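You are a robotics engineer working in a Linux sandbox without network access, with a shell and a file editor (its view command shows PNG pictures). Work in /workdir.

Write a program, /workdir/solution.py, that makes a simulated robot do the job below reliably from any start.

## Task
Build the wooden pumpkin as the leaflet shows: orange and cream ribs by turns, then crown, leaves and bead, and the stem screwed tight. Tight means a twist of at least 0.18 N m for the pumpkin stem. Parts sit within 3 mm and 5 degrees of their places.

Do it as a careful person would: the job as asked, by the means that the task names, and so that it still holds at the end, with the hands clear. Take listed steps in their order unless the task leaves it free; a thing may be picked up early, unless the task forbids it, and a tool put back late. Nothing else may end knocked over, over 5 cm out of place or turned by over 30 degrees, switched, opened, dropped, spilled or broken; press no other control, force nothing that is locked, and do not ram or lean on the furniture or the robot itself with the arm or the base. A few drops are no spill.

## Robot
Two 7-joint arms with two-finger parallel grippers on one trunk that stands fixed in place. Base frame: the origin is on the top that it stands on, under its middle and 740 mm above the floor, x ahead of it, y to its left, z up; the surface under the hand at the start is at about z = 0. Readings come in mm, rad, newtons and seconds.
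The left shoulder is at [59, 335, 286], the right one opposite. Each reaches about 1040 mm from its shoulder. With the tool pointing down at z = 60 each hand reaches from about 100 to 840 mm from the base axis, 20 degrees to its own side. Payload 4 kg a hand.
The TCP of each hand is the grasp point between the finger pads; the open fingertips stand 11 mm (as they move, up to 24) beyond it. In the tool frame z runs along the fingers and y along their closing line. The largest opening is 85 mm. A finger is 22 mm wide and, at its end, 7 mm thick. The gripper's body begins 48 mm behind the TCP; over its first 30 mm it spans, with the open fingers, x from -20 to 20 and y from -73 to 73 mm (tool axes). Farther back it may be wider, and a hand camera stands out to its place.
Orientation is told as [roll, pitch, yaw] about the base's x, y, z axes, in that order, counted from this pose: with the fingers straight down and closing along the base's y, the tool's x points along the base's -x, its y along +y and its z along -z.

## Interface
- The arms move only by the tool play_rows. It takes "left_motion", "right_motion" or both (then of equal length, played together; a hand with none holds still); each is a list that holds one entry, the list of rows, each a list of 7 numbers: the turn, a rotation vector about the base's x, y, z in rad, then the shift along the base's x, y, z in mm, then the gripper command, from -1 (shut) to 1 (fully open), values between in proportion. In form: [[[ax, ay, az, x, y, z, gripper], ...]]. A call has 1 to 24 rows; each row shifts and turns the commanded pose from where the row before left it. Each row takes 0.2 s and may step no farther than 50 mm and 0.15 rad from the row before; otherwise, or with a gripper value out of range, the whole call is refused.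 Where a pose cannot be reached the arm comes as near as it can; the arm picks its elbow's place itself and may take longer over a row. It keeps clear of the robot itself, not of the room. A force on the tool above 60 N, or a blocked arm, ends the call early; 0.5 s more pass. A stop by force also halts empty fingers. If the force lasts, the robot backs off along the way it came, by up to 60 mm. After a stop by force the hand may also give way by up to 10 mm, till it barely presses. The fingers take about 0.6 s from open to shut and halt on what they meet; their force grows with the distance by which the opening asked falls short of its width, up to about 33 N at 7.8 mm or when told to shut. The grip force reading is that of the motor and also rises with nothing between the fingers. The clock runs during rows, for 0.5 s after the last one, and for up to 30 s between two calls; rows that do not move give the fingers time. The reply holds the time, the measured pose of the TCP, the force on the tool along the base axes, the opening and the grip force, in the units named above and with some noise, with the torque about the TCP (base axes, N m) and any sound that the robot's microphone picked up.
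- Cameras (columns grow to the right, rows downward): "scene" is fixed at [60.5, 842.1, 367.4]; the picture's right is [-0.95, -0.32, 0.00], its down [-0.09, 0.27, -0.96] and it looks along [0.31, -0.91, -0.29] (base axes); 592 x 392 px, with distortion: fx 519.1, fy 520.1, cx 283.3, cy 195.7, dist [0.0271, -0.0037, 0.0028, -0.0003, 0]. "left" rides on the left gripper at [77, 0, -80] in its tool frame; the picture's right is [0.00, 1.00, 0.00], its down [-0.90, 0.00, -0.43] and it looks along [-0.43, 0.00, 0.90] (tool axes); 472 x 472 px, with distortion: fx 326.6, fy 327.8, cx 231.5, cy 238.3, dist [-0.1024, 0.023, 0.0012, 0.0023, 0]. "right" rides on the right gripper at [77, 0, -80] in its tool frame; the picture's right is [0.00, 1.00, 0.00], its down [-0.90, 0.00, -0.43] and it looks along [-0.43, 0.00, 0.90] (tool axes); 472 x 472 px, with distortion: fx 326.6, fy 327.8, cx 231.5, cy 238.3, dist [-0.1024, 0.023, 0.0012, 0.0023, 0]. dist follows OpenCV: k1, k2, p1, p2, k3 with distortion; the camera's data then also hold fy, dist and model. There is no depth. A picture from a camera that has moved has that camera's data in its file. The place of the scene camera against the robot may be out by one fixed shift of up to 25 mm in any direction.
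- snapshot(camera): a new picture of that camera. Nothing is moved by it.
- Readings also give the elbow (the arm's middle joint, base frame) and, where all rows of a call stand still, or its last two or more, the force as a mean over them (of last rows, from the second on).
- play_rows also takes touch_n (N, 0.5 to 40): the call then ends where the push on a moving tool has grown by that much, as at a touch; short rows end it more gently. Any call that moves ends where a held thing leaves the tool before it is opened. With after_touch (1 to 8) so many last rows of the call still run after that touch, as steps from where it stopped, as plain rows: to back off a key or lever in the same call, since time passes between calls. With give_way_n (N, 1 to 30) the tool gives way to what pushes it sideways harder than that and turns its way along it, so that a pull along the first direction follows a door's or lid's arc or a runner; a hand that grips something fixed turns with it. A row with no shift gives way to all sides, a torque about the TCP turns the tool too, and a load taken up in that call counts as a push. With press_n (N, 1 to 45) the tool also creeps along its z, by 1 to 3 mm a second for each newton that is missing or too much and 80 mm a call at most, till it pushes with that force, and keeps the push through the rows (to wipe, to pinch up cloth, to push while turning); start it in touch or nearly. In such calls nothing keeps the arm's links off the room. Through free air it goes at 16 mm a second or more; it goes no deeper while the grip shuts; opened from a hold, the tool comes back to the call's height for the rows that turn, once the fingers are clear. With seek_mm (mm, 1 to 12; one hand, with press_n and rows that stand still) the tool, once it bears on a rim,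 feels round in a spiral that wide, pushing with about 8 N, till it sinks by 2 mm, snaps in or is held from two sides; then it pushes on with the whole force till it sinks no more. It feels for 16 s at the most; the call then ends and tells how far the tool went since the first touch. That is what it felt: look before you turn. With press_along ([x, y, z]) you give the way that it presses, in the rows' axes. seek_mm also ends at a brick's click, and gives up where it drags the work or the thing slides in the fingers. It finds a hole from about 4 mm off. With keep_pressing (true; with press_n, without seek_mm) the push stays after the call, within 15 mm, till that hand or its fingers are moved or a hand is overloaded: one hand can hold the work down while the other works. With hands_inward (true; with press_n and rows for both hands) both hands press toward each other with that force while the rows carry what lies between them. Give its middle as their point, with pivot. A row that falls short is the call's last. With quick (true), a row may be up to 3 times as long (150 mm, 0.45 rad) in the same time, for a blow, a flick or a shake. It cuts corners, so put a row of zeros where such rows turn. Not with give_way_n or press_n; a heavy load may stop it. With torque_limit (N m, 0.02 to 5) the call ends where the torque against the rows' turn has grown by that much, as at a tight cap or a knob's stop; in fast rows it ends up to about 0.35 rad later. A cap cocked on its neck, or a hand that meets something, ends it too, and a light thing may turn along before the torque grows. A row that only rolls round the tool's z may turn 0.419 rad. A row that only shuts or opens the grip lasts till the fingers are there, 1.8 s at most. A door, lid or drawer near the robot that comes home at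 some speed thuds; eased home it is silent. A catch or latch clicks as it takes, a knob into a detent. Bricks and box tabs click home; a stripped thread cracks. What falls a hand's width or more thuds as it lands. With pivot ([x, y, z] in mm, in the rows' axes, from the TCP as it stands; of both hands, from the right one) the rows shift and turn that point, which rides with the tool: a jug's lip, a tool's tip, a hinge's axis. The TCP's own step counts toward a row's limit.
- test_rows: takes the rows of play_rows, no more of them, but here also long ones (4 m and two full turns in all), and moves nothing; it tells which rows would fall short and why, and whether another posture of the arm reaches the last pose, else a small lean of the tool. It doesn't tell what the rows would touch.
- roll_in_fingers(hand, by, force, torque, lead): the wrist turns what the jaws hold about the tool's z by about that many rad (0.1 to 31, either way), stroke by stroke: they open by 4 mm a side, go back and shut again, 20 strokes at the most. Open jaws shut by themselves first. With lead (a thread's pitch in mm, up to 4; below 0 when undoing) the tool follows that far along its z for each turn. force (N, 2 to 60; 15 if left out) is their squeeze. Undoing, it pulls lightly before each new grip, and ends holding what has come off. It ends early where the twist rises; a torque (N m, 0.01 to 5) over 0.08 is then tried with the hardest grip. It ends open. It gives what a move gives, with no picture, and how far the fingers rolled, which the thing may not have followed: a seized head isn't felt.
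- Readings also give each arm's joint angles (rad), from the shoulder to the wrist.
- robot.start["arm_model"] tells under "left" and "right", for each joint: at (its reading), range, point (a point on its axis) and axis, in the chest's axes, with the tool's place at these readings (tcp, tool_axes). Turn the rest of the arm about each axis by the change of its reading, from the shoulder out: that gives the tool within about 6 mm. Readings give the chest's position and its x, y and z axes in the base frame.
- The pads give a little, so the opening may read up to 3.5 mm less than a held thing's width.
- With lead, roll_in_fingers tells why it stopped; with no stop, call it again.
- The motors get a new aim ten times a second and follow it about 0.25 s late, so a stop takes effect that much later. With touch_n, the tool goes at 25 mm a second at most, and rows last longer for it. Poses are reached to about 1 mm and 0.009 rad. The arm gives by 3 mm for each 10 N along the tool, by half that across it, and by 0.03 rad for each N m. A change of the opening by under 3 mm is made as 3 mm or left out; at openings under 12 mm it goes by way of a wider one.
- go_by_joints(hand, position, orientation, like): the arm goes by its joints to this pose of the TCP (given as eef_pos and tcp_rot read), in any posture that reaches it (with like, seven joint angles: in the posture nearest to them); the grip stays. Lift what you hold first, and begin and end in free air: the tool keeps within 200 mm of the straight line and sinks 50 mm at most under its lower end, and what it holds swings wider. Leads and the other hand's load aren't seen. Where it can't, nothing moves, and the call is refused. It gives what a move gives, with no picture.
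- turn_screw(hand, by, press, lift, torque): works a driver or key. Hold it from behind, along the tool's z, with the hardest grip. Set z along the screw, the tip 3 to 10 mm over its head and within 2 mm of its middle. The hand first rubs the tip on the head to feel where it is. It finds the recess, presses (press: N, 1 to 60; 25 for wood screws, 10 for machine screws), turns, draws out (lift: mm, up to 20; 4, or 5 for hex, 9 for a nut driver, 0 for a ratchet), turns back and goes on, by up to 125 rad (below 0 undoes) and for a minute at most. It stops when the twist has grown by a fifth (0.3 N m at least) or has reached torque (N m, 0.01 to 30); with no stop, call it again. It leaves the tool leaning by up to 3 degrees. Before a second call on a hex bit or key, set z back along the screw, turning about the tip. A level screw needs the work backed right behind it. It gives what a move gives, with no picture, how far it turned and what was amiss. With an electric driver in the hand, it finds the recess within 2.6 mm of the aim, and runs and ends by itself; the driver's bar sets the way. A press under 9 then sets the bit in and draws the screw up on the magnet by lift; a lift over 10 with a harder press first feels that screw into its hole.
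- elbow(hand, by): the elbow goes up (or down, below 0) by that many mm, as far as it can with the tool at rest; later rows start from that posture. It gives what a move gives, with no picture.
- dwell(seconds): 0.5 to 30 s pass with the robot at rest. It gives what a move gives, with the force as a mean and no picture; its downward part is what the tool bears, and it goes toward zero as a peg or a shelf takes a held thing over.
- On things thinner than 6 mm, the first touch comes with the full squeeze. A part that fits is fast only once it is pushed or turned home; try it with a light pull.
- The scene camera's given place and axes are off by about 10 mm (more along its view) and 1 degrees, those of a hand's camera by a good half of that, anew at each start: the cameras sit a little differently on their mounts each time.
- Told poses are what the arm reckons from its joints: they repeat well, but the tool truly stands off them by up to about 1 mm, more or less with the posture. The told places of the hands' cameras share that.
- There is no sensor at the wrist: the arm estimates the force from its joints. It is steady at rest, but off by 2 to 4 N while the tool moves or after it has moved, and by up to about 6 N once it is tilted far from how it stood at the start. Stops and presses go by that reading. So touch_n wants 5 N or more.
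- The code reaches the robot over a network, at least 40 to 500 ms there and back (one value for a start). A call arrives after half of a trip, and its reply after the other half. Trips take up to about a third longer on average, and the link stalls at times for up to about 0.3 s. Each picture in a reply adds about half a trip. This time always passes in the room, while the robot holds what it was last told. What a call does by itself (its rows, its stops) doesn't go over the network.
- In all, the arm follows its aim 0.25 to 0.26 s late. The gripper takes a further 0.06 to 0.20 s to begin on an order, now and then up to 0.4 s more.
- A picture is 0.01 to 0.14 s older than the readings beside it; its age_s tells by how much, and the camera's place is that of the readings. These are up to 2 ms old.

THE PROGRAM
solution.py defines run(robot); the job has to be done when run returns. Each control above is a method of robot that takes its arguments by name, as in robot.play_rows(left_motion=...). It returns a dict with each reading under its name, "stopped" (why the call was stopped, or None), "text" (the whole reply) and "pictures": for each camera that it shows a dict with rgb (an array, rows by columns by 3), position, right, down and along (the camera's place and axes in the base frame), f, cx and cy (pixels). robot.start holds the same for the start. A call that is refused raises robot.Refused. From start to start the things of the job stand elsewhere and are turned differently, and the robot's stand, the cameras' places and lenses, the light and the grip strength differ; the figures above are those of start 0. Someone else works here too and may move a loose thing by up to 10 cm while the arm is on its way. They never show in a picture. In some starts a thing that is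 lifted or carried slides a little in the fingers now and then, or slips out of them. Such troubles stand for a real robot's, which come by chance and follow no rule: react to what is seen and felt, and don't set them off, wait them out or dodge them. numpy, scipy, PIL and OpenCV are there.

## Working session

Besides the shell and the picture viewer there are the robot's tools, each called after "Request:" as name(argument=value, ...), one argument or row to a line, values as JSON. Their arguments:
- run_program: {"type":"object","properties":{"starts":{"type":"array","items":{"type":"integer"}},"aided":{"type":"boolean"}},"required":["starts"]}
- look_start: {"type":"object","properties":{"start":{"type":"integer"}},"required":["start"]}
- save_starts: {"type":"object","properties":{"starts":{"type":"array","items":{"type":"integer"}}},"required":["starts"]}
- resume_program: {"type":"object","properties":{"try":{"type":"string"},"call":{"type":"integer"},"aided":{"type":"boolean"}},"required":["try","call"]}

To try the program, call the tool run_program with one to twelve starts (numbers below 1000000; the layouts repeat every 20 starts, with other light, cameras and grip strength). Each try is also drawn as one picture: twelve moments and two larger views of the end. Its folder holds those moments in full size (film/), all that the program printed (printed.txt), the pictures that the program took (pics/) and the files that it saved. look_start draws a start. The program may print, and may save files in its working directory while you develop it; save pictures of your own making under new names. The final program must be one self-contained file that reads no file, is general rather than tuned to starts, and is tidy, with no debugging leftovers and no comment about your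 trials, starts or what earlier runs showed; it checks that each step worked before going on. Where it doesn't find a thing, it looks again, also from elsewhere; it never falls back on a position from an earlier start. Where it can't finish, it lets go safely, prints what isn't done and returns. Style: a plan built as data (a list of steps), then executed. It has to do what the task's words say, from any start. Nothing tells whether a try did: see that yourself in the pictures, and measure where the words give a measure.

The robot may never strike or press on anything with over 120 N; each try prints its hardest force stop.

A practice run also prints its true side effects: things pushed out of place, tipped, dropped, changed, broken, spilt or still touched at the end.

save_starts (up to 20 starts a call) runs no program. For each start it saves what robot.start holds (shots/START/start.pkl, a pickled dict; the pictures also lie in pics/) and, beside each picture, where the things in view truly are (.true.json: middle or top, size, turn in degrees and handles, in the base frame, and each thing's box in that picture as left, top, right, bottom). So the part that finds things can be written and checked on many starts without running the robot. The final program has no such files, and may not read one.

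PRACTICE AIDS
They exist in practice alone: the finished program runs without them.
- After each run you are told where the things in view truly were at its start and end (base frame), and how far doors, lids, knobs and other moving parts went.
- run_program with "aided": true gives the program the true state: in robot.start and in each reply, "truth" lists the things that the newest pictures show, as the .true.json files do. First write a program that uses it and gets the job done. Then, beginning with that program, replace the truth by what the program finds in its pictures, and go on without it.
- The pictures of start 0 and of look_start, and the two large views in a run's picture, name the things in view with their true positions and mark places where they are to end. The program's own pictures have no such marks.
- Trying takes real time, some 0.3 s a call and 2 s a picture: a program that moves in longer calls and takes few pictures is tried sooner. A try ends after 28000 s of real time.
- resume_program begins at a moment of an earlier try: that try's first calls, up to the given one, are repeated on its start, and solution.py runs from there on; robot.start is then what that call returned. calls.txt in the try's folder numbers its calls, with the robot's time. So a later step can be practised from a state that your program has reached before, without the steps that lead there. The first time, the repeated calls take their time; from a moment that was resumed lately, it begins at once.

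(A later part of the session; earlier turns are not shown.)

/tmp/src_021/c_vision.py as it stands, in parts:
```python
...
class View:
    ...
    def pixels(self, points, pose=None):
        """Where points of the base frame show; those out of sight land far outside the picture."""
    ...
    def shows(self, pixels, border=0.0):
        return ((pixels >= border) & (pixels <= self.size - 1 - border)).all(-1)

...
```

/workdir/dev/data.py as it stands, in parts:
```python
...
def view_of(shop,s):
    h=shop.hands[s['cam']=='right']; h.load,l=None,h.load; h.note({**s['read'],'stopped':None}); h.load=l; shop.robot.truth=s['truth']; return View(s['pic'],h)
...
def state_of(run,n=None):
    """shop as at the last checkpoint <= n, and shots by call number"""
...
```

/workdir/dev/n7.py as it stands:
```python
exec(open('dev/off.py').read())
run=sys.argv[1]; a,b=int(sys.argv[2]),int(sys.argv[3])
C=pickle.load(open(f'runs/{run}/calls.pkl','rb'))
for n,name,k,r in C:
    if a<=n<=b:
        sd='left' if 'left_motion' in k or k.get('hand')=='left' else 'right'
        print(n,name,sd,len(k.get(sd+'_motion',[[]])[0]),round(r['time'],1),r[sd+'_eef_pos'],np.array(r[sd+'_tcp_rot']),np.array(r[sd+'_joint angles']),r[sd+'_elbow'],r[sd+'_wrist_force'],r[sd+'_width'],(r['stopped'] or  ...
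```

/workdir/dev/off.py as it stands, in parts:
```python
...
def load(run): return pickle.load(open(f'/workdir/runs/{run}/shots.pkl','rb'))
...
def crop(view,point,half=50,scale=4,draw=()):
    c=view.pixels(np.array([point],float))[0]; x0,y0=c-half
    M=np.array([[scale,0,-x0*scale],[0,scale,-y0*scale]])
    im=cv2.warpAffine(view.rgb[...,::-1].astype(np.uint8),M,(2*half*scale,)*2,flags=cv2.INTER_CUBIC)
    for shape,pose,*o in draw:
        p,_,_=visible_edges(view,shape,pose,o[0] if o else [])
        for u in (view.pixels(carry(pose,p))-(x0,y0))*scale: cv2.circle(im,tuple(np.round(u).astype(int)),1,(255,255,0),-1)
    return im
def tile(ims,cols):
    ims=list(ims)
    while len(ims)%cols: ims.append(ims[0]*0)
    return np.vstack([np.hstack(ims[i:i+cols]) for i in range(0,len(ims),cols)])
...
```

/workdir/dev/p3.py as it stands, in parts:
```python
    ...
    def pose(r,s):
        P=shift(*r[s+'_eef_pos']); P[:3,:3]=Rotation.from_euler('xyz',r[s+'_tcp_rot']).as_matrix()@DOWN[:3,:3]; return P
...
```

View /tmp/a.png

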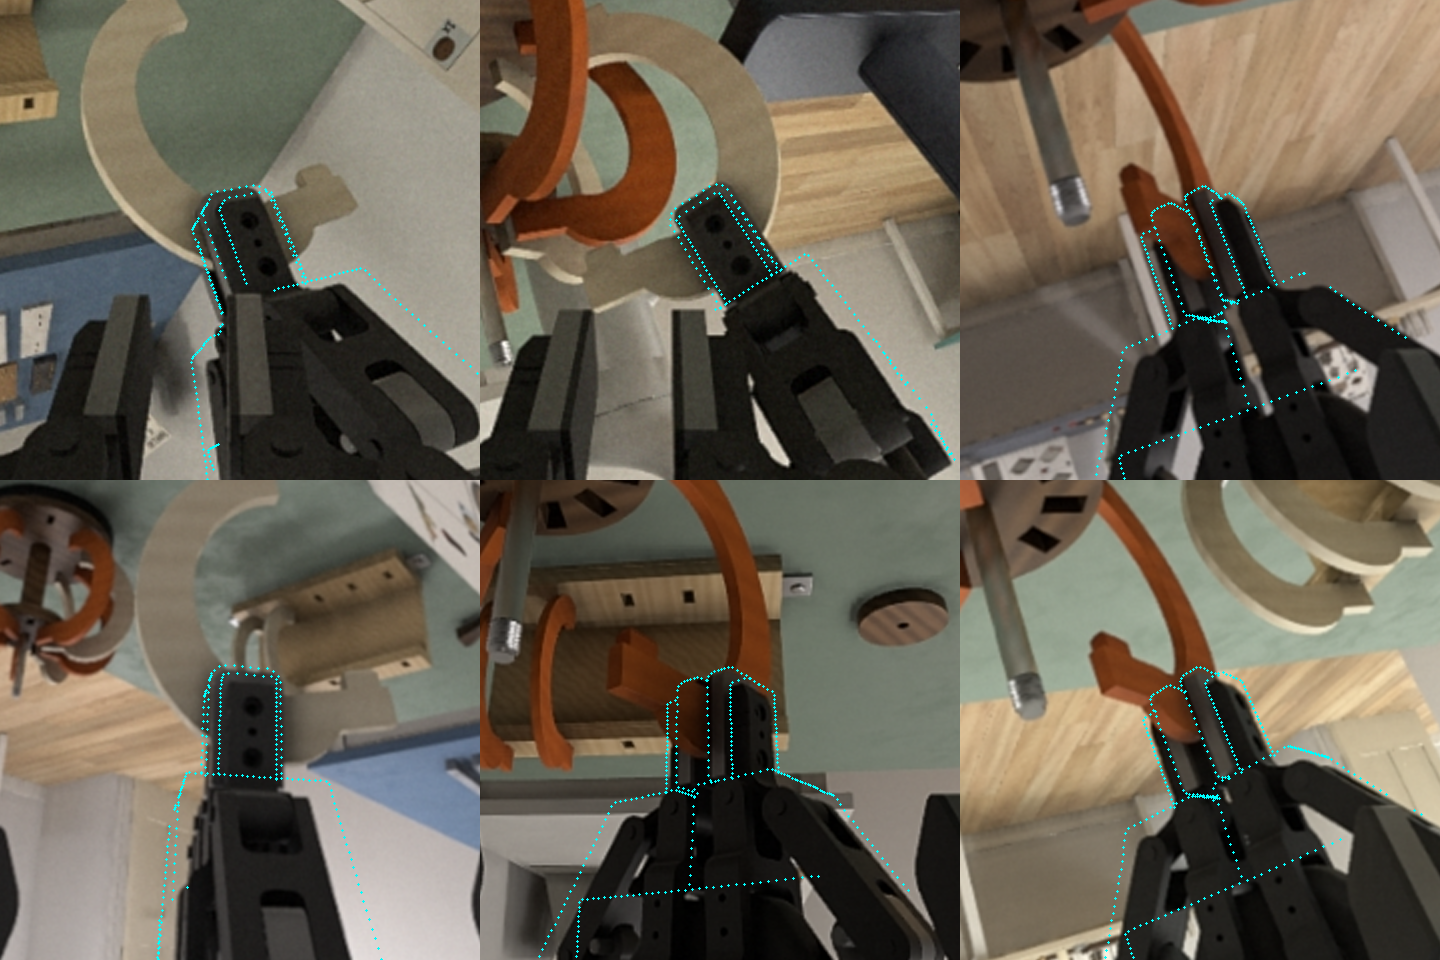

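```bash
cd /workdir && awk '/^cream rib 3 right/{f=1} f{print} /checkpoint .* cream rib 3/{exit}' runs/022_start167/log.txt | grep -v "^   measure" | awk '!/hold/ || ++k%2==0 || /hold.* 1[0-9][0-9] \[/' | cut -c1-180 | head -40; echo; awk '/^orange rib 3 left/{f=1} f{print} /checkpoint .* orange rib 3/{exit}' runs/022_start158/log.txt | grep -v "^   measure" | cut -c1-180 | head -16
```

```text
cream rib 3 right cost 1.3 to base call 472 t 903.5 cpu 61
   gripped 6.1 6 [-1.9 -1.2  1.6]
   hold cream rib 3 0.93 43 [-0.    0.77  0.  ] [-0.18 -0.    0.26] width 6.1 TRUE [ 0.13 -0.27  0.68] tilt 0 (mine 0.2) yaw 74.0 (mine 74.4)
   hold cream rib 3 0.91 42 [ 0.   -0.09  0.  ] [ 1.01  0.   -0.6 ] width 6.1 TRUE [0.97 0.35 1.27] tilt 0 (mine 0.4) yaw 74.0 (mine 74.4)
      sink to -5 [-0.61 -0.27  5.04 -0.78 -0.05  5.  ] [-1.6 -0.7  0.3] True
      sink to -3 [-0.66 -0.27  5.13 -1.02 -0.05  5.04] [-0.1 -0.9  0.7] True
   hold cream rib 3 0.91 144 [-0.61  1.21 -0.83] [ 0.   -5.29  0.  ] width 6.1 TRUE [ 0.3  -1.52  0.98] tilt 9 (mine 9.5) yaw 180.0 (mine 179.9)
   side base 0.83 1045 [ 0.37 -4.12  3.12]
   hold cream rib 3 1.0 49 [ 1.99  0.04 -0.27] [-0.39 -0.   -2.32] width 6.1 TRUE [-1.01  0.01  1.5 ] tilt 0 (mine 0.6) yaw 74.0 (mine 74.6)
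      sink to -5 [-0.36 -0.25  6.84 -1.23  0.02  6.62] [-0.4 -2.1  0.3] True
   hold cream rib 3 1.0 46 [ 1.74 -0.02 -0.48] [-0.67 -0.    0.21] width 6.1 TRUE [-1.01  0.43  2.2 ] tilt 1 (mine 0.4) yaw 75.0 (mine 74.6)
      sink to -5 [-1.26  0.79  5.94 -1.3   0.92  5.93] [-0.7 -0.5  0.5] True
   hold cream rib 3 1.0 49 [ 1.58  0.12 -0.33] [-1.15  0.   -1.95] width 6.1 TRUE [-1.   -0.    2.36] tilt 1 (mine 0.3) yaw 75.0 (mine 74.7)
      sink to -5 [-0.58 -1.2   6.63 -0.91 -0.62  6.54] [-1.6 -0.2  1.3] True
   hold cream rib 3 0.92 146 [-0.21  1.31  0.1 ] [ -0.   -10.02  -0.  ] width 6.1 TRUE [ 0.17 -1.22  0.81] tilt 9 (mine 9.0) yaw 180.0 (mine 180.0)
   side base 0.84 1049 [ 0.42 -4.36  3.42]
   hold cream rib 3 0.79 37 [ 0.   -0.05  0.  ] [-0.16  0.   -1.12] width 6.1 TRUE [1.27 0.73 1.36] tilt 0 (mine 0.4) yaw 74.0 (mine 74.6)
      sink to -5 [ 1.17 -0.03 10.38  0.9   0.17 10.31] [-1.2  0.3  1. ] True
   hold cream rib 3 0.77 34 [-0.   -0.09  0.  ] [-0.1   0.    0.04] width 6.1 TRUE [ 1.17 -0.01  0.88] tilt 0 (mine 0.4) yaw 74.0 (mine 74.6)
      sink to -5 [-1.84 -0.22  5.81 -2.29 -0.02  5.7 ] [ 0.2 -1.6  1. ] True
   hold cream rib 3 0.82 37 [-0.    0.15  0.  ] [-0.27 -0.    0.2 ] width 6.1 TRUE [0.8  0.34 1.55] tilt 0 (mine 0.3) yaw 74.0 (mine 73.9)
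      sink to -5 [-1.78  0.43  5.45 -1.74  0.19  5.46] [ 0.4 -1.6  0.5] True
   hold cream rib 3 0.91 144 [0.07 0.52 0.11] [ 0.   -5.88 -0.  ] width 6.1 TRUE [ 0.09 -0.87  0.61] tilt 9 (mine 9.0) yaw 180.0 (mine -180.0)
   side base 0.83 1043 [ 0.56 -4.91  3.12]
   hold cream rib 3 1.0 48 [ 2.32  0.1  -0.53] [-0.61 -0.    1.37] width 6.1 TRUE [-0.91  0.72  2.37] tilt 0 (mine 0.2) yaw 74.0 (mine 74.1)
      sink to -5 [ 1.58 -2.08 10.1   2.22 -2.1  10.27] [0.5 1.2 0. ] True
   hold cream rib 3 1.0 46 [ 2.5  -0.23 -0.59] [-0.34 -0.   -0.03] width 6.1 TRUE [-1.47 -0.04  2.39] tilt 0 (mine 0.2) yaw 74.0 (mine 74.1)
      sink to -5 [ 0.94  1.88  9.98  1.46  1.86 10.11] [-0.3 -0.3  0.5] True
   hold cream rib 3 1.0 46 [ 2.08  0.04 -0.38] [-0.59 -0.    0.2 ] width 6.1 TRUE [-0.59  0.27  1.49] tilt 0 (mine 0.2) yaw 74.0 (mine 74.1)
      sink to -5 [-1.34 -0.66  1.1  -0.75 -0.58  1.25] [-1.   0.1  0.3] True
   sits cream rib 3 0.99 106 [1.14 0.08 1.82] [ 11.36  -0.9  -11.71] TRUE [ 0.37 -0.2  -0.63] tilt 0 (mine 0.3) yaw 73.0 (mine 74.2)
checkpoint 597 cream rib 3 t 1138.4

orange rib 3 left cost 0.63 to base call 160 t 356.0 cpu 53
   gripped 6.0 6 [-1.2  0.6 -1.1]
   hold orange rib 3 1.0 40 [ 0.61  0.26 -0.71] [ 0.47 -0.   -0.18] width 6.0 TRUE [-0.71 -0.3   2.05] tilt 1 (mine 0.4) yaw 78.0 (mine 78.2)
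   hold orange rib 3 0.97 39 [-0.    0.26 -0.  ] [ 0.51 -0.   -0.2 ] width 6.0 TRUE [-0.1  -0.3   1.34] tilt 1 (mine 0.4) yaw 78.0 (mine 78.2)
   hold orange rib 3 0.95 38 [ 0.35 -0.01 -1.12] [-0.32  0.    0.1 ] width 6.0 TRUE [-0.9  -0.48  1.47] tilt 1 (mine 0.4) yaw 78.0 (mine 78.3)
   hold orange rib 3 0.9 36 [ 0.   -0.01 -0.  ] [-0.31  0.    0.1 ] width 6.0 TRUE [-0.55 -0.48  0.35] tilt 1 (mine 0.4) yaw 78.0 (mine 78.3)
      sink to -5 [ 0.02 -0.08  4.79  0.3   0.03  4.86] [1.5 1.5 0.6] True
      sink to -3 [-0.22 -0.06  4.67 -0.14 -0.09  4.69] [-1.1  1.9 -0.6] True
   hold orange rib 3 0.91 124 [ 0.41 -0.08  0.17] [-0.    1.63  0.  ] width 6.0 TRUE [-1.08 -0.24  0.86] tilt 0 (mine 0.3) yaw 78.0 (mine 78.3)
   side base 0.89 636 [0.59 0.18 0.92]
   hold orange rib 3 0.95 38 [ 0.67 -0.32 -0.13] [-0.24  0.    0.09] width 6.0 TRUE [-0.56 -0.48  1.31] tilt 0 (mine 0.3) yaw 78.0 (mine 78.3)
   hold orange rib 3 0.88 35 [ 0.   -0.32  0.  ] [-0.29 -0.    0.12] width 6.0 TRUE [ 0.11 -0.49  1.18] tilt 0 (mine 0.3) yaw 78.0 (mine 78.3)
      sink to -5 [-0.02 -0.36  5.85 -0.04 -0.32  5.84] [-0.4 -0.2  1.7] True
   hold orange rib 3 0.95 38 [ 0.51  0.16 -0.15] [ 0.07 -0.   -0.  ] width 6.0 TRUE [-0.75  0.09  1.46] tilt 1 (mine 0.4) yaw 78.0 (mine 78.2)
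   hold orange rib 3 0.95 38 [0.   0.16 0.  ] [-0.01 -0.    0.04] width 6.0 TRUE [-0.23  0.08  1.3 ] tilt 1 (mine 0.4) yaw 78.0 (mine 78.2)
      sink to -5 [-0.45  0.57  5.44 -0.47  0.44  5.44] [ 1.1  0.  -0.6] True
```

```bash
cd /workdir && grep -h -B1 "seek \[" runs/02[12]_*/log.txt | grep -v "^--" | cut -c1-150 | head -40; grep -h -B2 "seek \[" runs/02[12]_*/log.txt | grep "sink to" | cut -c1-100 | head -20; python - <<'E'
import pickle
for run in ('022_start160','022_start156'):
    C=pickle.load(open(f'/workdir/runs/{run}/calls.pkl','rb'))
    for a,b in zip(C,C[1:]):
        if 'seek_mm' in b[2]:
            s='left' if 'left_motion' in b[2] else 'right'
            print(run,b[0],b[3]['time']-a[3]['time'],a[3][s+'_eef_pos'],b[3][s+'_eef_pos'],b[3]['stopped'])
E
grep -n -A3 "seek_mm" runs/022_start156/calls.txt | cut -c1-300 | head -12
```

```text
   [499] play_rows STOPPED: stopped in row 2 (right hand): it sank and bears again, or is held from two sides; the commanded pose is now the measured 
      seek [-1.55  0.07  0.27] [ 0.  -1.1  3.2] stopped in row 2 (right hand): it sank and bears again, or is held from two sides; the commanded pose 
   [505] play_rows STOPPED: stopped in row 2 (left hand): it sank and bears again, or is held from two sides; the commanded pose is now the measured o
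      seek [-0.67  0.5  -0.95] [ 1.3 -2.   2.6] stopped in row 2 (left hand): it sank and bears again, or is held from two sides; the commanded pose i
   [482] play_rows STOPPED: stopped in row 2 (right hand): it sank and bears again, or is held from two sides; the commanded pose is now the measured 
      seek [-1.7  0.3  2.9] stopped in row 2 (right hand): it sank and bears again, or is held from two sides; the commanded pose is now the measured 
      sink to -6.0 [ 1.   -0.7   0.87] [-0.8 -1.   2. ] True
      seek [ 6.6 -6.5 10.3] None
   [461] play_rows STOPPED: stopped in row 2 (left hand): it sank and bears again, or is held from two sides; the commanded pose is now the measured o
      seek [2.5 0.7 1.5] stopped in row 2 (left hand): it sank and bears again, or is held from two sides; the commanded pose is now the measured one
      sink to -6.0 [-0.03  0.42  1.53] [ 1.1 -0.1  3.1] True
      seek [3.  6.1 9.2] None
      sink to -6.0 [ 0.36 -0.06  1.05] [0.5 1.8 0.1] True
      seek [ 0.9  5.9 11.4] None
      sink to -6.0 [-0.24  0.9   1.3 ] [1.7 0.8 1.1] True
      seek [7.7 2.  7.7] None
      sink to -6.0 [0.33 0.47 1.34] [ 0.5 -2.4  2.3] True
      seek [7.4 3.2 8. ] None
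      sink to -6.0 [0.13 0.38 1.57] [0.7 0.9 1.6] True
      seek [ 1.1  7.3 10. ] None
      sink to -6.0 [0.02 0.76 1.27] [-2.3  2.8  2.7] True
      seek [7.  4.3 9.5] None
      sink to -6.0 [-1.51  2.09  4.19] [4.4 2.1 3.3] True
      seek [-0.4  4.   8.1] None
      sink to -6.0 [ 1.48 -1.91  3.91] [0.2 3.1 0.9] True
      seek [ 2.1 -1.3  8.9] None
      sink to 28.0 [ 0.4  -0.27 38.23] [ 0.5  0.6 -0.1] True
      seek [-6.2 -7.   9.5] None
   [755] play_rows STOPPED: stopped in row 2 (right hand): it sank and bears again, or is held from two sides; the commanded pose is now the measured 
      seek [-0.7  0.5  0.2] stopped in row 2 (right hand): it sank and bears again, or is held from two sides; the commanded pose is now the measured 
      sink to -6.0 [0.42 0.69 0.98] [-2.2 -0.4  0.8] True
      seek [ 4.2 -0.1  5.8] None
      sink to -6.0 [0.45 0.85 1.11] [-1.2 -1.1  1.6] True
      seek [3.2 2.  6. ] None
      sink to 20.0 [ 0.93  0.61 29.67] [0.4 0.1 0.6] True
      sink to 12.0 [ 0.67 -0.48 20.05] [0.6 0.4 0.7] True
      sink to 20.0 [-0.45  0.36 29.23] [-2.  -1.2  1.3] True
      sink to -6.0 [ 1.   -0.7   0.87] [-0.8 -1.   2. ] True
      sink to 12.0 [ 0.37  0.1  20.91] [3.5 3.2 2.9] True
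      sink to -6.0 [-0.03  0.42  1.53] [ 1.1 -0.1  3.1] True
      sink to -6.0 [ 0.36 -0.06  1.05] [0.5 1.8 0.1] True
      sink to -6.0 [-0.24  0.9   1.3 ] [1.7 0.8 1.1] True
      sink to -6.0 [0.33 0.47 1.34] [ 0.5 -2.4  2.3] True
      sink to -6.0 [0.13 0.38 1.57] [0.7 0.9 1.6] True
      sink to -6.0 [0.02 0.76 1.27] [-2.3  2.8  2.7] True
      sink to -6.0 [-1.51  2.09  4.19] [4.4 2.1 3.3] True
      sink to -6.0 [ 1.48 -1.91  3.91] [0.2 3.1 0.9] True
      sink to 28.0 [ 0.4  -0.27 38.23] [ 0.5  0.6 -0.1] True
      sink to 12.0 [-0.54  0.34 20.78] [0.4 0.  0.9] True
      sink to -6.0 [0.42 0.69 0.98] [-2.2 -0.4  0.8] True
      sink to -6.0 [0.45 0.85 1.11] [-1.2 -1.1  1.6] True
022_start160 405 20.799999999999955 [259.2, -19.6, 208.5] [262.5, -19.3, 172.2] None
022_start156 461 5.399999999999977 [253.2, 230.8, 209.8] [251.6, 232.1, 188.1] stopped in row 2 (left hand): it sank and bears again, or is held from two sides; the commanded pose is now the measured one
022_start156 510 17.200000000000045 [254.1, 229.5, 228.3] [253.8, 229.2, 228.5] None
022_start156 520 17.0 [255.2, 229.6, 228.3] [255.3, 228.4, 228.5] None
022_start156 527 17.100000000000023 [256.0, 229.5, 228.2] [254.9, 229.6, 228.5] None
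022_start156 535 16.90000000000009 [256.6, 229.5, 228.2] [256.3, 229.3, 228.2] None
022_start156 543 17.200000000000045 [258.9, 229.9, 228.0] [258.3, 229.2, 227.9] None
022_start156 550 17.199999999999932 [259.9, 230.0, 227.6] [259.7, 229.9, 227.6] None
022_start156 558 17.200000000000045 [262.2, 227.9, 229.9] [262.3, 230.6, 227.0] None
022_start156 568 17.100000000000023 [263.9, 233.0, 229.3] [263.0, 230.3, 226.4] None
```

```bash
cd /workdir && grep -n "MOVED\|MISHAP\|STOPPED" runs/022_start156/log.txt | cut -c1-200 | tail; python dev/n7.py 022_start156 566 590 | cut -c1-170
```

```text
224:   [461] play_rows STOPPED: stopped in row 2 (left hand): it sank and bears again, or is held from two sides; the commanded pose is now the measured one
274:MISHAP Lost('the base is not where it was') call 572
283:MISHAP Lost('the base is not where it was') call 587
306:MISHAP Lost('the base is not where it was') call 619
320:MISHAP Lost('the base is not where it was') call 640
334:MISHAP Lost('the base is not where it was') call 662
348:MISHAP Lost('the base is not where it was') call 686
362:MISHAP Lost('the base is not where it was') call 710
376:MISHAP Lost('the base is not where it was') call 734
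378:STOPPED the base is not where it was
566 play_rows left 1 1020.4 [263.5, 233.0, 232.6] [ 0.01 -0.46 -2.98] [ 0.47  0.22  0.31  1.99 -0.21  1.39 -0.22] [148.1, 292.0, 696.1] [1.0, 1.4, 0.0] 26.9 
567 play_rows left 7 1021.9 [263.9, 233.0, 229.3] [ 0.   -0.46 -2.98] [ 0.47  0.23  0.31  2.   -0.21  1.38 -0.22] [150.0, 291.0, 695.0] [0.2, 3.1, 0.9] 26.9 stopped in ro
568 play_rows left 2 1039.0 [263.0, 230.3, 226.4] [ 0.   -0.46 -3.01] [ 0.46  0.24  0.28  1.99 -0.21  1.37 -0.22] [153.0, 289.9, 693.7] [2.1, -1.3, 8.9] 26.9 
569 play_rows left 6 1040.8 [262.2, 230.9, 256.6] [-0.   -0.47 -2.97] [ 0.46  0.19  0.29  1.94 -0.2   1.47 -0.27] [135.0, 299.2, 699.0] [-0.5, 2.9, -16.0] 26.9 
570 play_rows left 4 1042.1 [262.3, 231.3, 238.2] [-0.   -0.47 -2.97] [ 0.46  0.22  0.29  1.98 -0.21  1.41 -0.25] [144.9, 293.9, 696.0] [0.7, 2.1, -15.2] 26.9 
571 dwell right 0 1043.2 [195.5, -563.3, 429.7] [-0.   -0.   -2.62] [-1.07 -0.1  -0.02  1.56  0.    1.68  1.58] [35.0, -295.8, 704.9] [0.4, 0.7, -0.3] 38.9 
573 play_rows left 11 1046.2 [262.0, 231.0, 299.4] [ 0.   -0.46 -2.97] [ 0.46  0.14  0.28  1.85 -0.19  1.6  -0.31] [116.1, 309.0, 702.1] [0.1, 0.6, -17.2] 26.9 
574 play_rows left 12 1049.2 [193.8, 564.1, 431.1] [ 0.   -0.    2.62] [-0.05 -0.19  0.8   1.57  0.14  1.7   1.38] [-15.0, 332.8, 700.1] [4.0, 0.5, 1.1] 26.5 
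575 play_rows right 24 1054.9 [264.4, 41.1, 411.3] [0.33 0.01 0.23] [ 0.07  0.2  -1.    1.45 -0.06  1.35  2.34] [140.0, -332.9, 699.0] [-0.8, -2.3, 0.1] 38.9 
576 play_rows right 1 1055.7 [231.7, 63.7, 410.5] [ 0.34 -0.    0.35] [ 0.15  0.23 -1.04  1.44 -0.04  1.34  2.35] [150.1, -325.1, 697.0] [-0.6, -2.2, -1.3] 38.9 
577 dwell right 0 1056.7 [231.9, 63.7, 410.7] [ 0.34 -0.    0.35] [ 0.14  0.23 -1.04  1.44 -0.04  1.33  2.35] [149.9, -326.1, 697.0] [-0.5, -2.2, -0.9] 38.9 
579 play_rows right 24 1062.4 [263.1, 169.3, 398.5] [-0.3   0.28 -2.51] [ 0.79  0.29 -0.44  1.32  0.02  1.16 -0.52] [149.0, -248.9, 689.1] [-0.7, -1.1, -0.4] 38.9 
580 play_rows right 14 1065.8 [265.5, 239.4, 394.1] [-0.37 -0.34  2.16] [ 1.14  0.36 -0.09  1.26 -0.01  1.03 -2.26] [125.8, -200.1, 680.1] [-1.2, -2.2, 0.5] 38.9 
581 dwell right 0 1066.8 [265.6, 239.3, 394.0] [-0.37 -0.34  2.16] [ 1.14  0.36 -0.09  1.26 -0.01  1.03 -2.26] [126.1, -200.0, 681.1] [-0.7, -2.0, 0.0] 38.9 
583 play_rows right 24 1078.4 [342.6, -517.7, 423.4] [ 0.06  0.08 -2.92] [-0.24 -0.02  0.36  1.51 -0.01  1.55  0.81] [51.7, -334.2, 707.1] [-0.2, -0.3, -0.3] 38.9 
584 play_rows right 4 1079.8 [194.8, -562.9, 429.9] [ 0.    0.   -2.62] [-0.37 -0.14  0.56  1.58  0.07  1.69  1.47] [4.0, -314.8, 702.9] [-1.1, 1.3, 0.1] 38.9 
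585 play_rows left 16 1083.6 [283.1, 437.0, 260.6] [-0.04 -0.36 -1.95] [-0.01  0.18  0.74  1.94 -0.23  1.43 -0.35] [138.1, 338.0, 698.9] [2.9, 0.5, 0.6] 26.5 
586 dwell right 0 1084.7 [195.8, -562.7, 429.9] [-0.    0.   -2.62] [-0.37 -0.14  0.56  1.58  0.07  1.69  1.46] [5.0, -314.8, 703.1] [-1.1, 1.5, -0.1] 38.9 
588 play_rows left 16 1088.7 [195.0, 563.3, 430.7] [ 0.   -0.    2.62] [-0.06 -0.19  0.78  1.58  0.14  1.7   1.37] [-15.1, 333.1, 699.9] [2.1, 3.7, 1.5] 26.5 
589 play_rows right 24 1095.0 [375.3, 140.7, 389.5] [-0.09 -0.32  1.88] [ 0.89  0.43  0.05  1.1  -0.25  1.38 -2.09] [175.1, -198.1, 668.0] [-0.2, -1.4, -0.3] 38.9 
590 play_rows right 2 1096.1 [320.1, 194.7, 382.7] [ 0.   -0.35  1.74] [ 1.01  0.47  0.05  1.06 -0.27  1.36 -2.34] [164.9, -172.1, 661.0] [-1.4, -1.1, 0.8] 38.9 
```

```bash
cd /workdir && for r in 154 160 167; do grep "stroke\|probe\|truth\|open" runs/022_start$r/log.txt | sed 's/stopped in row/ROW/; s/: the torque.*//; s/array//g; s/(.crown disc[^)]*)[^)]*), //; s/(.large leaf[^)]*)[^)]*), //; s/(.small leaf[^)]*)[^)]*), //; s/(.wooden bead[^)]*)[^)]*),* *//' | cut -c1-170 | awk '!/open/' | sed -n '1,3p;11,34p'; echo; done
```

```text
   stroke 0 2.095968686319055 [235.4  41.7 228.9] 26.7 [-5.  -1.7  0.7] [ 0.1  -0.16  0.05] None
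   stroke 1 2.0999924664631986 [235.6  41.4 228.3] 26.7 [ 2.  -0.2  1.3] [ 0.35 -0.11  0.01] None
   stroke 2 2.096989951478778 [234.8  41.4 228.5] 26.7 [-0.4  0.3  0.6] [ 0.07 -0.2   0.09] None
   stroke 10 2.0989376541947964 [235.7  41.8 228.7] 26.4 [-1.1  0.7  1.5] [-0.02 -0.23  0.  ] None
   stroke 11 2.091014344195455 [235.2  41.8 228.9] 26.4 [0.5 0.  0.7] [ 0.1   0.01 -0.07] None
   stroke 12 1.2359932829571216 [234.6  41.3 229.2] 22.9 [ 0.9  1.4 -0.3] [-0.21  0.12 -0.23] ROW 10 (left hand)
      probe stop rolled -0.003 aim -0.0 [-0.23  0.11 -0.14] [ 0.9  1.4 -0.7] 22.9
      truth [('pumpkin base', [236.0, 42.0, 92.0], -177.0), ('pumpkin stem', [236.0, 42.0, 198.0], -2.0)]
      probe 0 rolled 0.033 aim 0.04 [-0.16  0.08  0.03] [-0.2  1.1 -0.9] 22.9
      probe 1 rolled 0.075 aim 0.08 [0.13 0.06 0.12] [ 0.2 -0.1 -0.4] 22.9
      truth [('pumpkin base', [236.0, 42.0, 92.0], -177.0), ('pumpkin stem', [236.0, 42.0, 198.0], -6.0)]
      probe 2 rolled 0.117 aim 0.12 [0.18 0.01 0.16] [-0.7  0.1 -0.5] 22.9
      probe 3 rolled 0.157 aim 0.16 [0.11 0.08 0.17] [ 0.3 -0.1  0. ] 22.9
      truth [('pumpkin base', [236.0, 42.0, 92.0], -177.0), ('pumpkin stem', [236.0, 42.0, 198.0], -10.0)]
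      probe 4 rolled 0.195 aim 0.2 [0.39 0.08 0.17] [ 0.8 -2.3 -0.4] 22.9
      probe 5 rolled 0.236 aim 0.24 [0.28 0.04 0.11] [ 0.5 -1.2 -0.6] 22.9
      truth [('pumpkin base', [236.0, 42.0, 92.0], -177.0), ('pumpkin stem', [236.0, 42.0, 198.0], -15.0)]
      probe 6 rolled 0.274 aim 0.28 [ 0.25 -0.18  0.12] [-1.1 -1.7 -0.7] 22.9
      probe 7 rolled 0.311 aim 0.32 [ 0.14 -0.1   0.16] [-0.5 -1.7  0.1] 22.9
      truth [('pumpkin base', [236.0, 42.0, 92.0], -177.0), ('pumpkin stem', [236.0, 42.0, 198.0], -19.0)]
      probe back rolled 0.302 aim 0.3 [ 0.13 -0.16  0.02] [-0.3 -1.8 -0.2] 22.9
      probe back rolled 0.276 aim 0.28 [ 0.11 -0.09 -0.02] [-0.3 -0.5 -0.6] 22.9
      probe back rolled 0.26 aim 0.26 [ 0.1   0.02 -0.11] [ 0.5 -0.2 -0.2] 22.9
      probe back rolled 0.241 aim 0.24 [ 0.13  0.01 -0.14] [ 0.4 -0.4 -0.7] 22.9

   stroke 0 2.1021686408667923 [250.8 -19.1 227.9] 26.8 [-2.  -3.2  1.8] [-0.03  0.03  0.05] None
   stroke 1 2.0961679908826976 [250.6 -18.7 228.5] 26.8 [-1.2 -3.5  0.6] [0.12 0.3  0.03] None
   stroke 2 2.099177914206577 [250.7 -19.  228.9] 26.8 [-1.9 -3.6  2. ] [0.1  0.09 0.05] None
   stroke 10 2.1051820087159583 [250.8 -19.  228.8] 26.4 [-3.4 -2.1  2.3] [-0.1  -0.23  0.21] None
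   stroke 11 2.094185102478952 [250.5 -18.9 228. ] 26.4 [-1.1 -0.1  1.8] [0.17 0.18 0.23] None
   stroke 12 0.31599989431479986 [251.5 -18.5 228.8] 26.4 [ 0.4 -1.6  0. ] [ 0.22 -0.03  0.09] ROW 3 (left hand)
      probe stop rolled -0.0 aim -0.0 [ 0.23 -0.05  0.11] [ 0.7 -1.6  0. ] 26.4
      truth [('pumpkin base', [251.0, -18.0, 92.0], 150.0), ('pumpkin stem', [251.0, -18.0, 198.0], -75.0), ('leaflet', [625.0, -23.0, 133.0], -88.0)]
      probe 0 rolled 0.035 aim 0.04 [0.27 0.02 0.21] [ 1.  -2.6  0.6] 26.4
      probe 1 rolled 0.077 aim 0.08 [ 0.12 -0.12  0.23] [ 0.3 -1.9  1.4] 26.4
      truth [('pumpkin base', [251.0, -18.0, 92.0], 150.0), ('pumpkin stem', [251.0, -18.0, 198.0], -79.0), ('leaflet', [625.0, -23.0, 133.0], -88.0)]
      probe 2 rolled 0.118 aim 0.12 [ 0.01 -0.08  0.15] [ 0.9 -1.2  1.5] 26.4
      probe 3 rolled 0.157 aim 0.16 [0.01 0.03 0.18] [ 1.4 -1.2  0.3] 26.4
      truth [('pumpkin base', [251.0, -18.0, 92.0], 150.0), ('pumpkin stem', [251.0, -18.0, 198.0], -84.0), ('leaflet', [625.0, -23.0, 133.0], -88.0)]
      probe 4 rolled 0.202 aim 0.2 [ 0.   -0.08  0.21] [ 0.9 -1.2 -0.3] 26.4
      probe 5 rolled 0.235 aim 0.24 [-0.01 -0.05  0.19] [ 0.9 -0.9 -0.8] 26.4
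      truth [('pumpkin base', [251.0, -18.0, 92.0], 150.0), ('pumpkin stem', [251.0, -18.0, 198.0], -88.0), ('leaflet', [625.0, -23.0, 133.0], -88.0)]
      probe 6 rolled 0.277 aim 0.28 [ 0.05 -0.15  0.24] [ 0.7 -1.2  0.1] 26.4
      probe 7 rolled 0.321 aim 0.32 [-0.05 -0.05  0.27] [ 1.3 -0.6 -0.1] 26.4
      truth [('pumpkin base', [251.0, -18.0, 92.0], 150.0), ('pumpkin stem', [251.0, -18.0, 198.0], -93.0), ('leaflet', [625.0, -23.0, 133.0], -88.0)]
      probe back rolled 0.305 aim 0.3 [-0.04 -0.1   0.16] [ 1.  -0.4  0.4] 26.4
      probe back rolled 0.279 aim 0.28 [ 0.02 -0.08  0.05] [ 0.9 -0.8  1. ] 26.4
      probe back rolled 0.262 aim 0.26 [-0.05 -0.13  0.04] [ 0.6 -0.2  0.8] 26.4
      probe back rolled 0.242 aim 0.24 [-0.15 -0.18  0.04] [0.4 0.4 1.2] 26.4

   stroke 0 2.0979958959246705 [ 257.1 -360.7  228.4] 26.6 [-4.3 -2.7  0.2] [-0.27 -0.22  0.02] None
   stroke 1 2.092976272855822 [ 256.9 -360.8  227.9] 26.6 [-2.8 -4.   1.9] [-0.06 -0.07 -0.05] None
   stroke 2 2.092986272785984 [ 256.9 -360.4  227.6] 26.6 [-1.6 -2.1  0.7] [-0.46  0.13  0.01] None
   stroke 10 2.0989103263195488 [ 256.9 -359.6  228.1] 26.3 [-5.7  0.4  2. ] [-0.01 -0.17  0.07] None
   stroke 11 2.094857880498712 [ 256.7 -359.1  228.5] 26.3 [-5.8  2.2  2.5] [ 0.11 -0.06  0.16] None
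   stroke 12 0.7978685017491557 [ 258.2 -360.1  228.5] 26.3 [-0.4 -0.5  0.6] [ 0.09 -0.1   0.  ] ROW 7 (right hand)
      probe stop rolled -0.0 aim -0.0 [ 0.13 -0.13 -0.02] [ 0.  -0.3  0.1] 26.3
      truth [('pumpkin base', [257.0, -358.0, 92.0], 137.0), ('pumpkin stem', [257.0, -358.0, 198.0], 160.0)]
      probe 0 rolled 0.038 aim 0.04 [ 0.3  -0.13  0.04] [-0.9 -0.8  0.1] 26.3
      probe 1 rolled 0.073 aim 0.08 [ 0.14 -0.08  0.16] [-1.4  0.   0. ] 26.3
      truth [('pumpkin base', [257.0, -358.0, 92.0], 137.0), ('pumpkin stem', [257.0, -358.0, 198.0], 156.0)]
      probe 2 rolled 0.113 aim 0.12 [0.17 0.01 0.13] [-1.1 -0.6 -0.2] 26.3
      probe 3 rolled 0.157 aim 0.16 [ 0.09 -0.05  0.09] [-1.  -0.5 -0.8] 26.3
      truth [('pumpkin base', [257.0, -358.0, 92.0], 137.0), ('pumpkin stem', [257.0, -358.0, 198.0], 151.0)]
      probe 4 rolled 0.195 aim 0.2 [-0.06 -0.14  0.12] [-1.6  0.9 -0.5] 26.3
      probe 5 rolled 0.237 aim 0.24 [0.   0.05 0.16] [-0.4  0.5  0.4] 26.3
      truth [('pumpkin base', [257.0, -358.0, 92.0], 137.0), ('pumpkin stem', [257.0, -358.0, 198.0], 147.0)]
      probe 6 rolled 0.279 aim 0.28 [-0.15  0.02  0.11] [-1.1  1.8 -0.3] 25.9
      probe 7 rolled 0.314 aim 0.32 [-0.19 -0.08  0.26] [-1.4 -0.7 -0.4] 25.9
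      truth [('pumpkin base', [257.0, -358.0, 92.0], 137.0), ('pumpkin stem', [257.0, -358.0, 198.0], 145.0)]
      probe back rolled 0.302 aim 0.3 [-0.2   0.01  0.12] [-0.6  2.2 -0.8] 25.9
      probe back rolled 0.283 aim 0.28 [-0.22 -0.06  0.09] [-0.9  2.5 -0.4] 25.9
      probe back rolled 0.263 aim 0.26 [-0.26  0.06  0.01] [-0.5  2.7 -0.2] 25.9
      probe back rolled 0.242 aim 0.24 [-0.28  0.05 -0.05] [-0.6  2.4 -0.5] 25.9
   stroke 0 0.6309963072140097 [ 255.8 -356.7  228.1] 22.7 [-0.2  0.5  2.2] [-0.01 -0.06 -0.18] ROW 6 (right hand)
      probe stop rolled -0.003 aim -0.005 [ 0.   -0.05 -0.12] [-0.4  1.   2.1] 22.7
      truth [('pumpkin base', [256.0, -356.0, 92.0], 134.0), ('pumpkin stem', [256.0, -356.0, 198.0], 129.0)]
```

```bash
cd /workdir && ls runs/022_start154 | head -20
python - <<'E'
import pickle,glob,numpy as np
for d in sorted(glob.glob('/workdir/runs/0[12][0-9]_*')):
    try: C=pickle.load(open(d+'/calls.pkl','rb')); S=pickle.load(open(d+'/shots.pkl','rb'))
    except Exception: continue
    for k,c in enumerate(C):
        if 'left the tool' in str(c[3].get('stopped')):
            s='left' if 'left_motion' in c[2] else 'right'
            # time since grip shut
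            j=k-1
            while j>0 and C[j][3][s+'_gripper_force']>10: j-=1
            odd=set()
            for sh in S:
                if c[0]<sh['n']<c[0]+25:
                    for t in sh['truth'] or []:
                        if ('rib' in t['name'] and t['tilt']>8 and t['centre'][2]<130) or ('rib' not in t['name'] and t['tilt']>8 and 'stem' not in t['name'] and 'leaflet' not in t['name']): odd.add((t['name'],tuple(t['centre']),t['tilt']))
            print(d[-12:],c[0],s,'w',C[k-1][3][s+'_width'],C[j+1][3][s+'_width'],'held for %.1f'%(c[3]['time']-C[j+1][3]['time']),'from',np.round(C[j+1][3][s+'_eef_pos']),'at',np.round(c[3][s+'_eef_pos']),list(odd)[:3])
E
```

```text
calls.pkl
calls.txt
film
film.png
log.txt
pics
printed.txt
shots.pkl
solution.py
states.pkl
s/018_start7 131 right w 26.8 26.8 held for 5.8 from [301. 152.  47.] at [ 361. -262.  251.] []
022_start152 301 right w 6.0 6.0 held for 5.2 from [298.  71. 129.] at [ 355. -138.  273.] [('orange rib', (399.0, -94.0, 3.0), 90), ('orange rib', (421.0, -96.0, 3.0), 90)]
022_start152 318 right w 20.1 20.1 held for 6.2 from [363. -70.  25.] at [419. -61. 208.] [('orange rib', (421.0, -96.0, 3.0), 90)]
022_start152 347 left w 6.0 6.0 held for 12.4 from [294.  49. 362.] at [266. -33. 335.] [('orange rib', (307.0, 16.0, 3.0), 90)]
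022_start152 663 right w 25.5 25.5 held for 5.9 from [266. 366.  26.] at [411.  -9. 221.] []
022_start155 324 right w 0.0 0.0 held for 0.8 from [ 590. -331.  173.] at [ 591. -331.  175.] [('cream rib', (549.0, -284.0, 41.0), 89), ('cream rib', (550.0, -286.0, 40.0), 86)]
022_start163 191 left w 5.9 5.9 held for 4.1 from [342. 171. 128.] at [320. -35. 269.] [('orange rib', (346.0, -38.0, 40.0), 86), ('orange rib', (346.0, -40.0, 41.0), 90)]
```

```bash
cd /workdir && export OMP_NUM_THREADS=1; cat > dev/q3.py <<'E'
exec(open('/workdir/dev/data.py').read())
ims=[]
for run,n0,p in [('022_start155',324,(549,-284,41)),('022_start163',191,(346,-38,40))]:
    shop,S=state_of(run,n0); k=0
    for n,s in S.items():
        if n>n0 and k<4:
            v=view_of(shop,s); px=v.pixels(np.array([p],float))
            if v.shows(px,60)[0] and norm(v.pose[:3,3]-p)<420:
                ims.append(crop(v,p,120,1.5.__int__()+0 or 1) if 0 else cv2.resize(crop(v,p,120,2),(360,360))); k+=1
                print(run,n,[t for t in s['truth'] if 'rib' in t['name'] and t['tilt']>60])
cv2.imwrite('/tmp/a.png',tile(ims,4))
E
python dev/q3.py | cut -c1-260
```

```text
022_start155 327 [{'name': 'cream rib', 'centre': [549.0, -284.0, 41.0], 'size': [82.0, 6.0, 128.0], 'yaw': 137.0, 'tilt': 89, 'foot_top_z': [-1.0, 83.0]}]
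022_start155 330 [{'name': 'cream rib', 'centre': [550.0, -286.0, 40.0], 'size': [82.0, 6.0, 128.0], 'yaw': 137.0, 'tilt': 86, 'foot_top_z': [-5.0, 85.0]}]
022_start155 337 [{'name': 'cream rib', 'centre': [550.0, -286.0, 40.0], 'size': [82.0, 6.0, 128.0], 'yaw': 137.0, 'tilt': 86, 'foot_top_z': [-5.0, 85.0]}]
022_start155 400 [{'name': 'cream rib', 'centre': [550.0, -286.0, 40.0], 'size': [82.0, 6.0, 128.0], 'yaw': 137.0, 'tilt': 86, 'foot_top_z': [-5.0, 85.0]}]
022_start163 195 [{'name': 'orange rib', 'centre': [346.0, -40.0, 41.0], 'size': [82.0, 6.0, 128.0], 'yaw': -78.0, 'tilt': 90, 'foot_top_z': [0.0, 82.0]}]
022_start163 198 [{'name': 'orange rib', 'centre': [346.0, -38.0, 40.0], 'size': [82.0, 6.0, 128.0], 'yaw': -78.0, 'tilt': 86, 'foot_top_z': [-5.0, 85.0]}]
022_start163 271 [{'name': 'orange rib', 'centre': [346.0, -38.0, 40.0], 'size': [82.0, 6.0, 128.0], 'yaw': -78.0, 'tilt': 86, 'foot_top_z': [-5.0, 85.0]}]
022_start163 282 [{'name': 'orange rib', 'centre': [346.0, -38.0, 40.0], 'size': [82.0, 6.0, 128.0], 'yaw': -78.0, 'tilt': 86, 'foot_top_z': [-5.0, 85.0]}]
```

View /tmp/a.png

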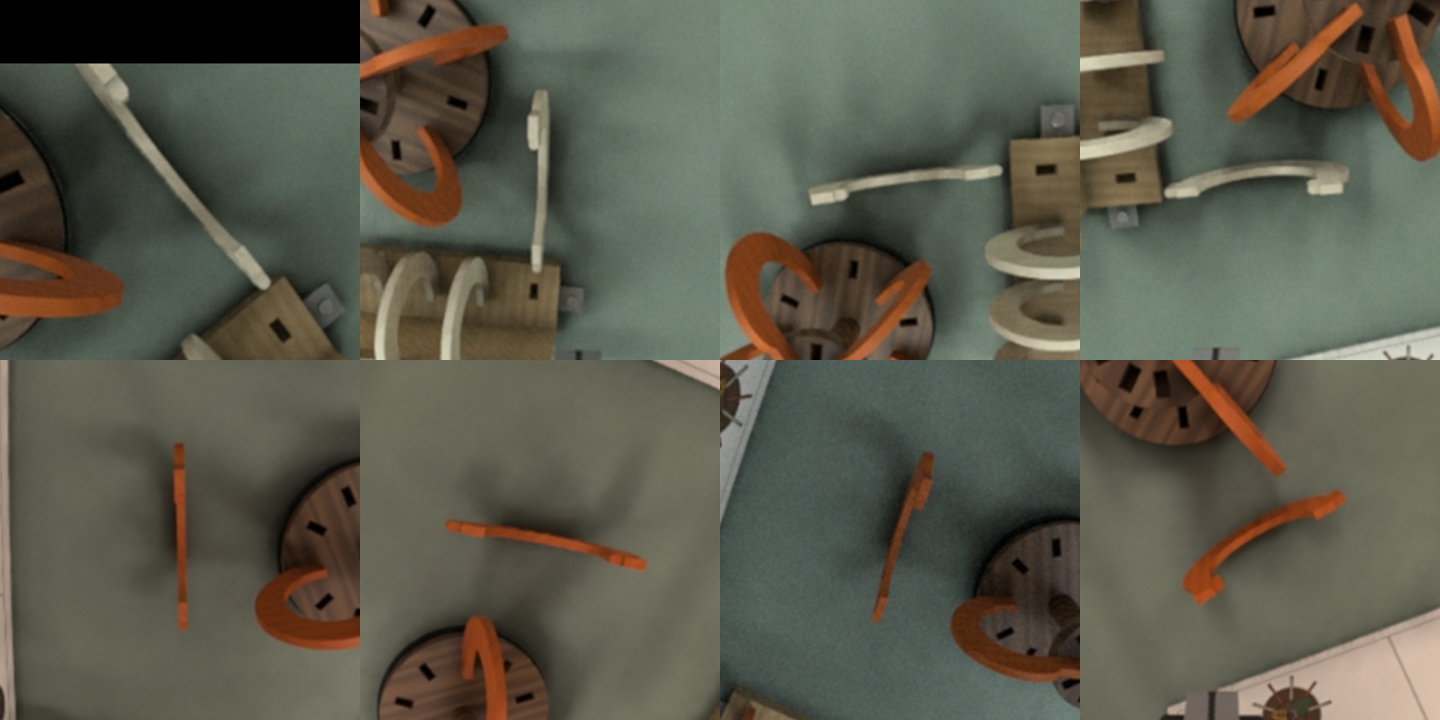

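```bash
cd /workdir && export OMP_NUM_THREADS=1
cat dev/stub.py | head -50; python - <<'E'
import pickle
T=pickle.load(open('/workdir/dev/truths.pkl','rb'))
for k in range(20):
    names=[t['name'] for t in T[k]]
    print(k,len(names),[n for n in ('pumpkin base','crown disc','wooden bead','pumpkin stem','large leaf','small leaf','leaflet') if not any(n in m for m in names)], names.count('orange rib'),names.count('cream rib'))
E
```

```text
# ---- dev only: coarse poses from the truth
def truth_poses(T):
    out = {}
    for col in ('orange', 'cream'):
        r = [t for t in T if t['name'] == col + ' rib' and t['foot_top_z'][0] == 5 and t['tilt'] == 0]
        if len(r) == 5: out[col + ' rack'] = flat(*np.mean([t['centre'][:2] for t in r], 0), radians(r[0]['yaw'])) @ shift(-58)
    for t in T:
        P = flat(*t['centre'][:2], radians(t['yaw'])); n = t['name']
        if n == 'pumpkin base': out['base'] = P
        if n == 'crown disc': out['crown'] = P
        if n == 'wooden bead': out['bead'] = P
        if n == 'large leaf': out['large leaf'] = P @ shift(-26.5)
        if n == 'small leaf': out['small leaf'] = P @ shift(-18.5)
        if n == 'leaflet': out['leaflet'] = P @ turn(z=np.pi / 2) @ shift(-96.5)
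        if n == 'pumpkin stem': out['stem'] = P @ turn(z=-np.pi / 2) @ shift(z=13) @ turn(y=radians(94)) @ shift(z=-22.5)
    return out

def first_look(shop):
    views = []
    for hand in shop.hands:
        outward = np.sign(hand.arm.shoulder[1])
        hand.move(shift(z=50) @ hand.aim, step=30)
        post = flat(320, outward * 270, outward * radians(30), 430) @ DOWN
        hand.swing_to(post)
    for hand in shop.hands:
        outward = np.sign(hand.arm.shoulder[1])
        for yaw in range(20, 360, 70):
            pose = flat(350, outward * 170, outward * radians(yaw), 440) @ turn(y=radians(-8)) @ DOWN
            hand.follow([hand.posture, hand.arm.inverse(pose[None])[0][0]])
            views.append(hand.look())
        hand.follow([hand.posture, hand.arm.inverse((flat(320, outward * 270, outward * np.pi, 430) @ DOWN)[None])[0][0]])
    return views

def truth_survey(shop):
    first_look(shop)
    th = {}
    for s in shop.robot.shots:
        for t in s['truth']: th[(t['name'], tuple(np.round(np.array(t['centre'][:2]) / 1)))] = t
    P = truth_poses(list(th.values()))
    for n, p in P.items(): shop.things[n].put(p)
    u = P['orange rack'][:3, 1]; mid = (P['orange rack'][:3, 3] + P['cream rack'][:3, 3]) / 2
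    shop.room.wall = np.append(u, u @ mid + 470)
    print('not found', [n for n, t in shop.things.items() if t.place is None])
    choose_rests(shop)
0 17 [] 5 5
1 17 [] 5 5
2 17 [] 5 5
3 16 ['leaflet'] 5 5
4 16 ['leaflet'] 5 5
5 16 ['leaflet'] 5 5
6 16 ['leaflet'] 5 5
7 16 ['leaflet'] 5 5
8 16 ['leaflet'] 5 5
9 17 [] 5 5
10 17 [] 5 5
11 21 ['leaflet'] 10 5
12 17 [] 5 5
13 17 [] 5 5
14 17 [] 5 5
15 17 [] 5 5
16 17 [] 5 5
17 16 ['leaflet'] 5 5
18 17 [] 5 5
19 16 ['leaflet'] 5 5
```

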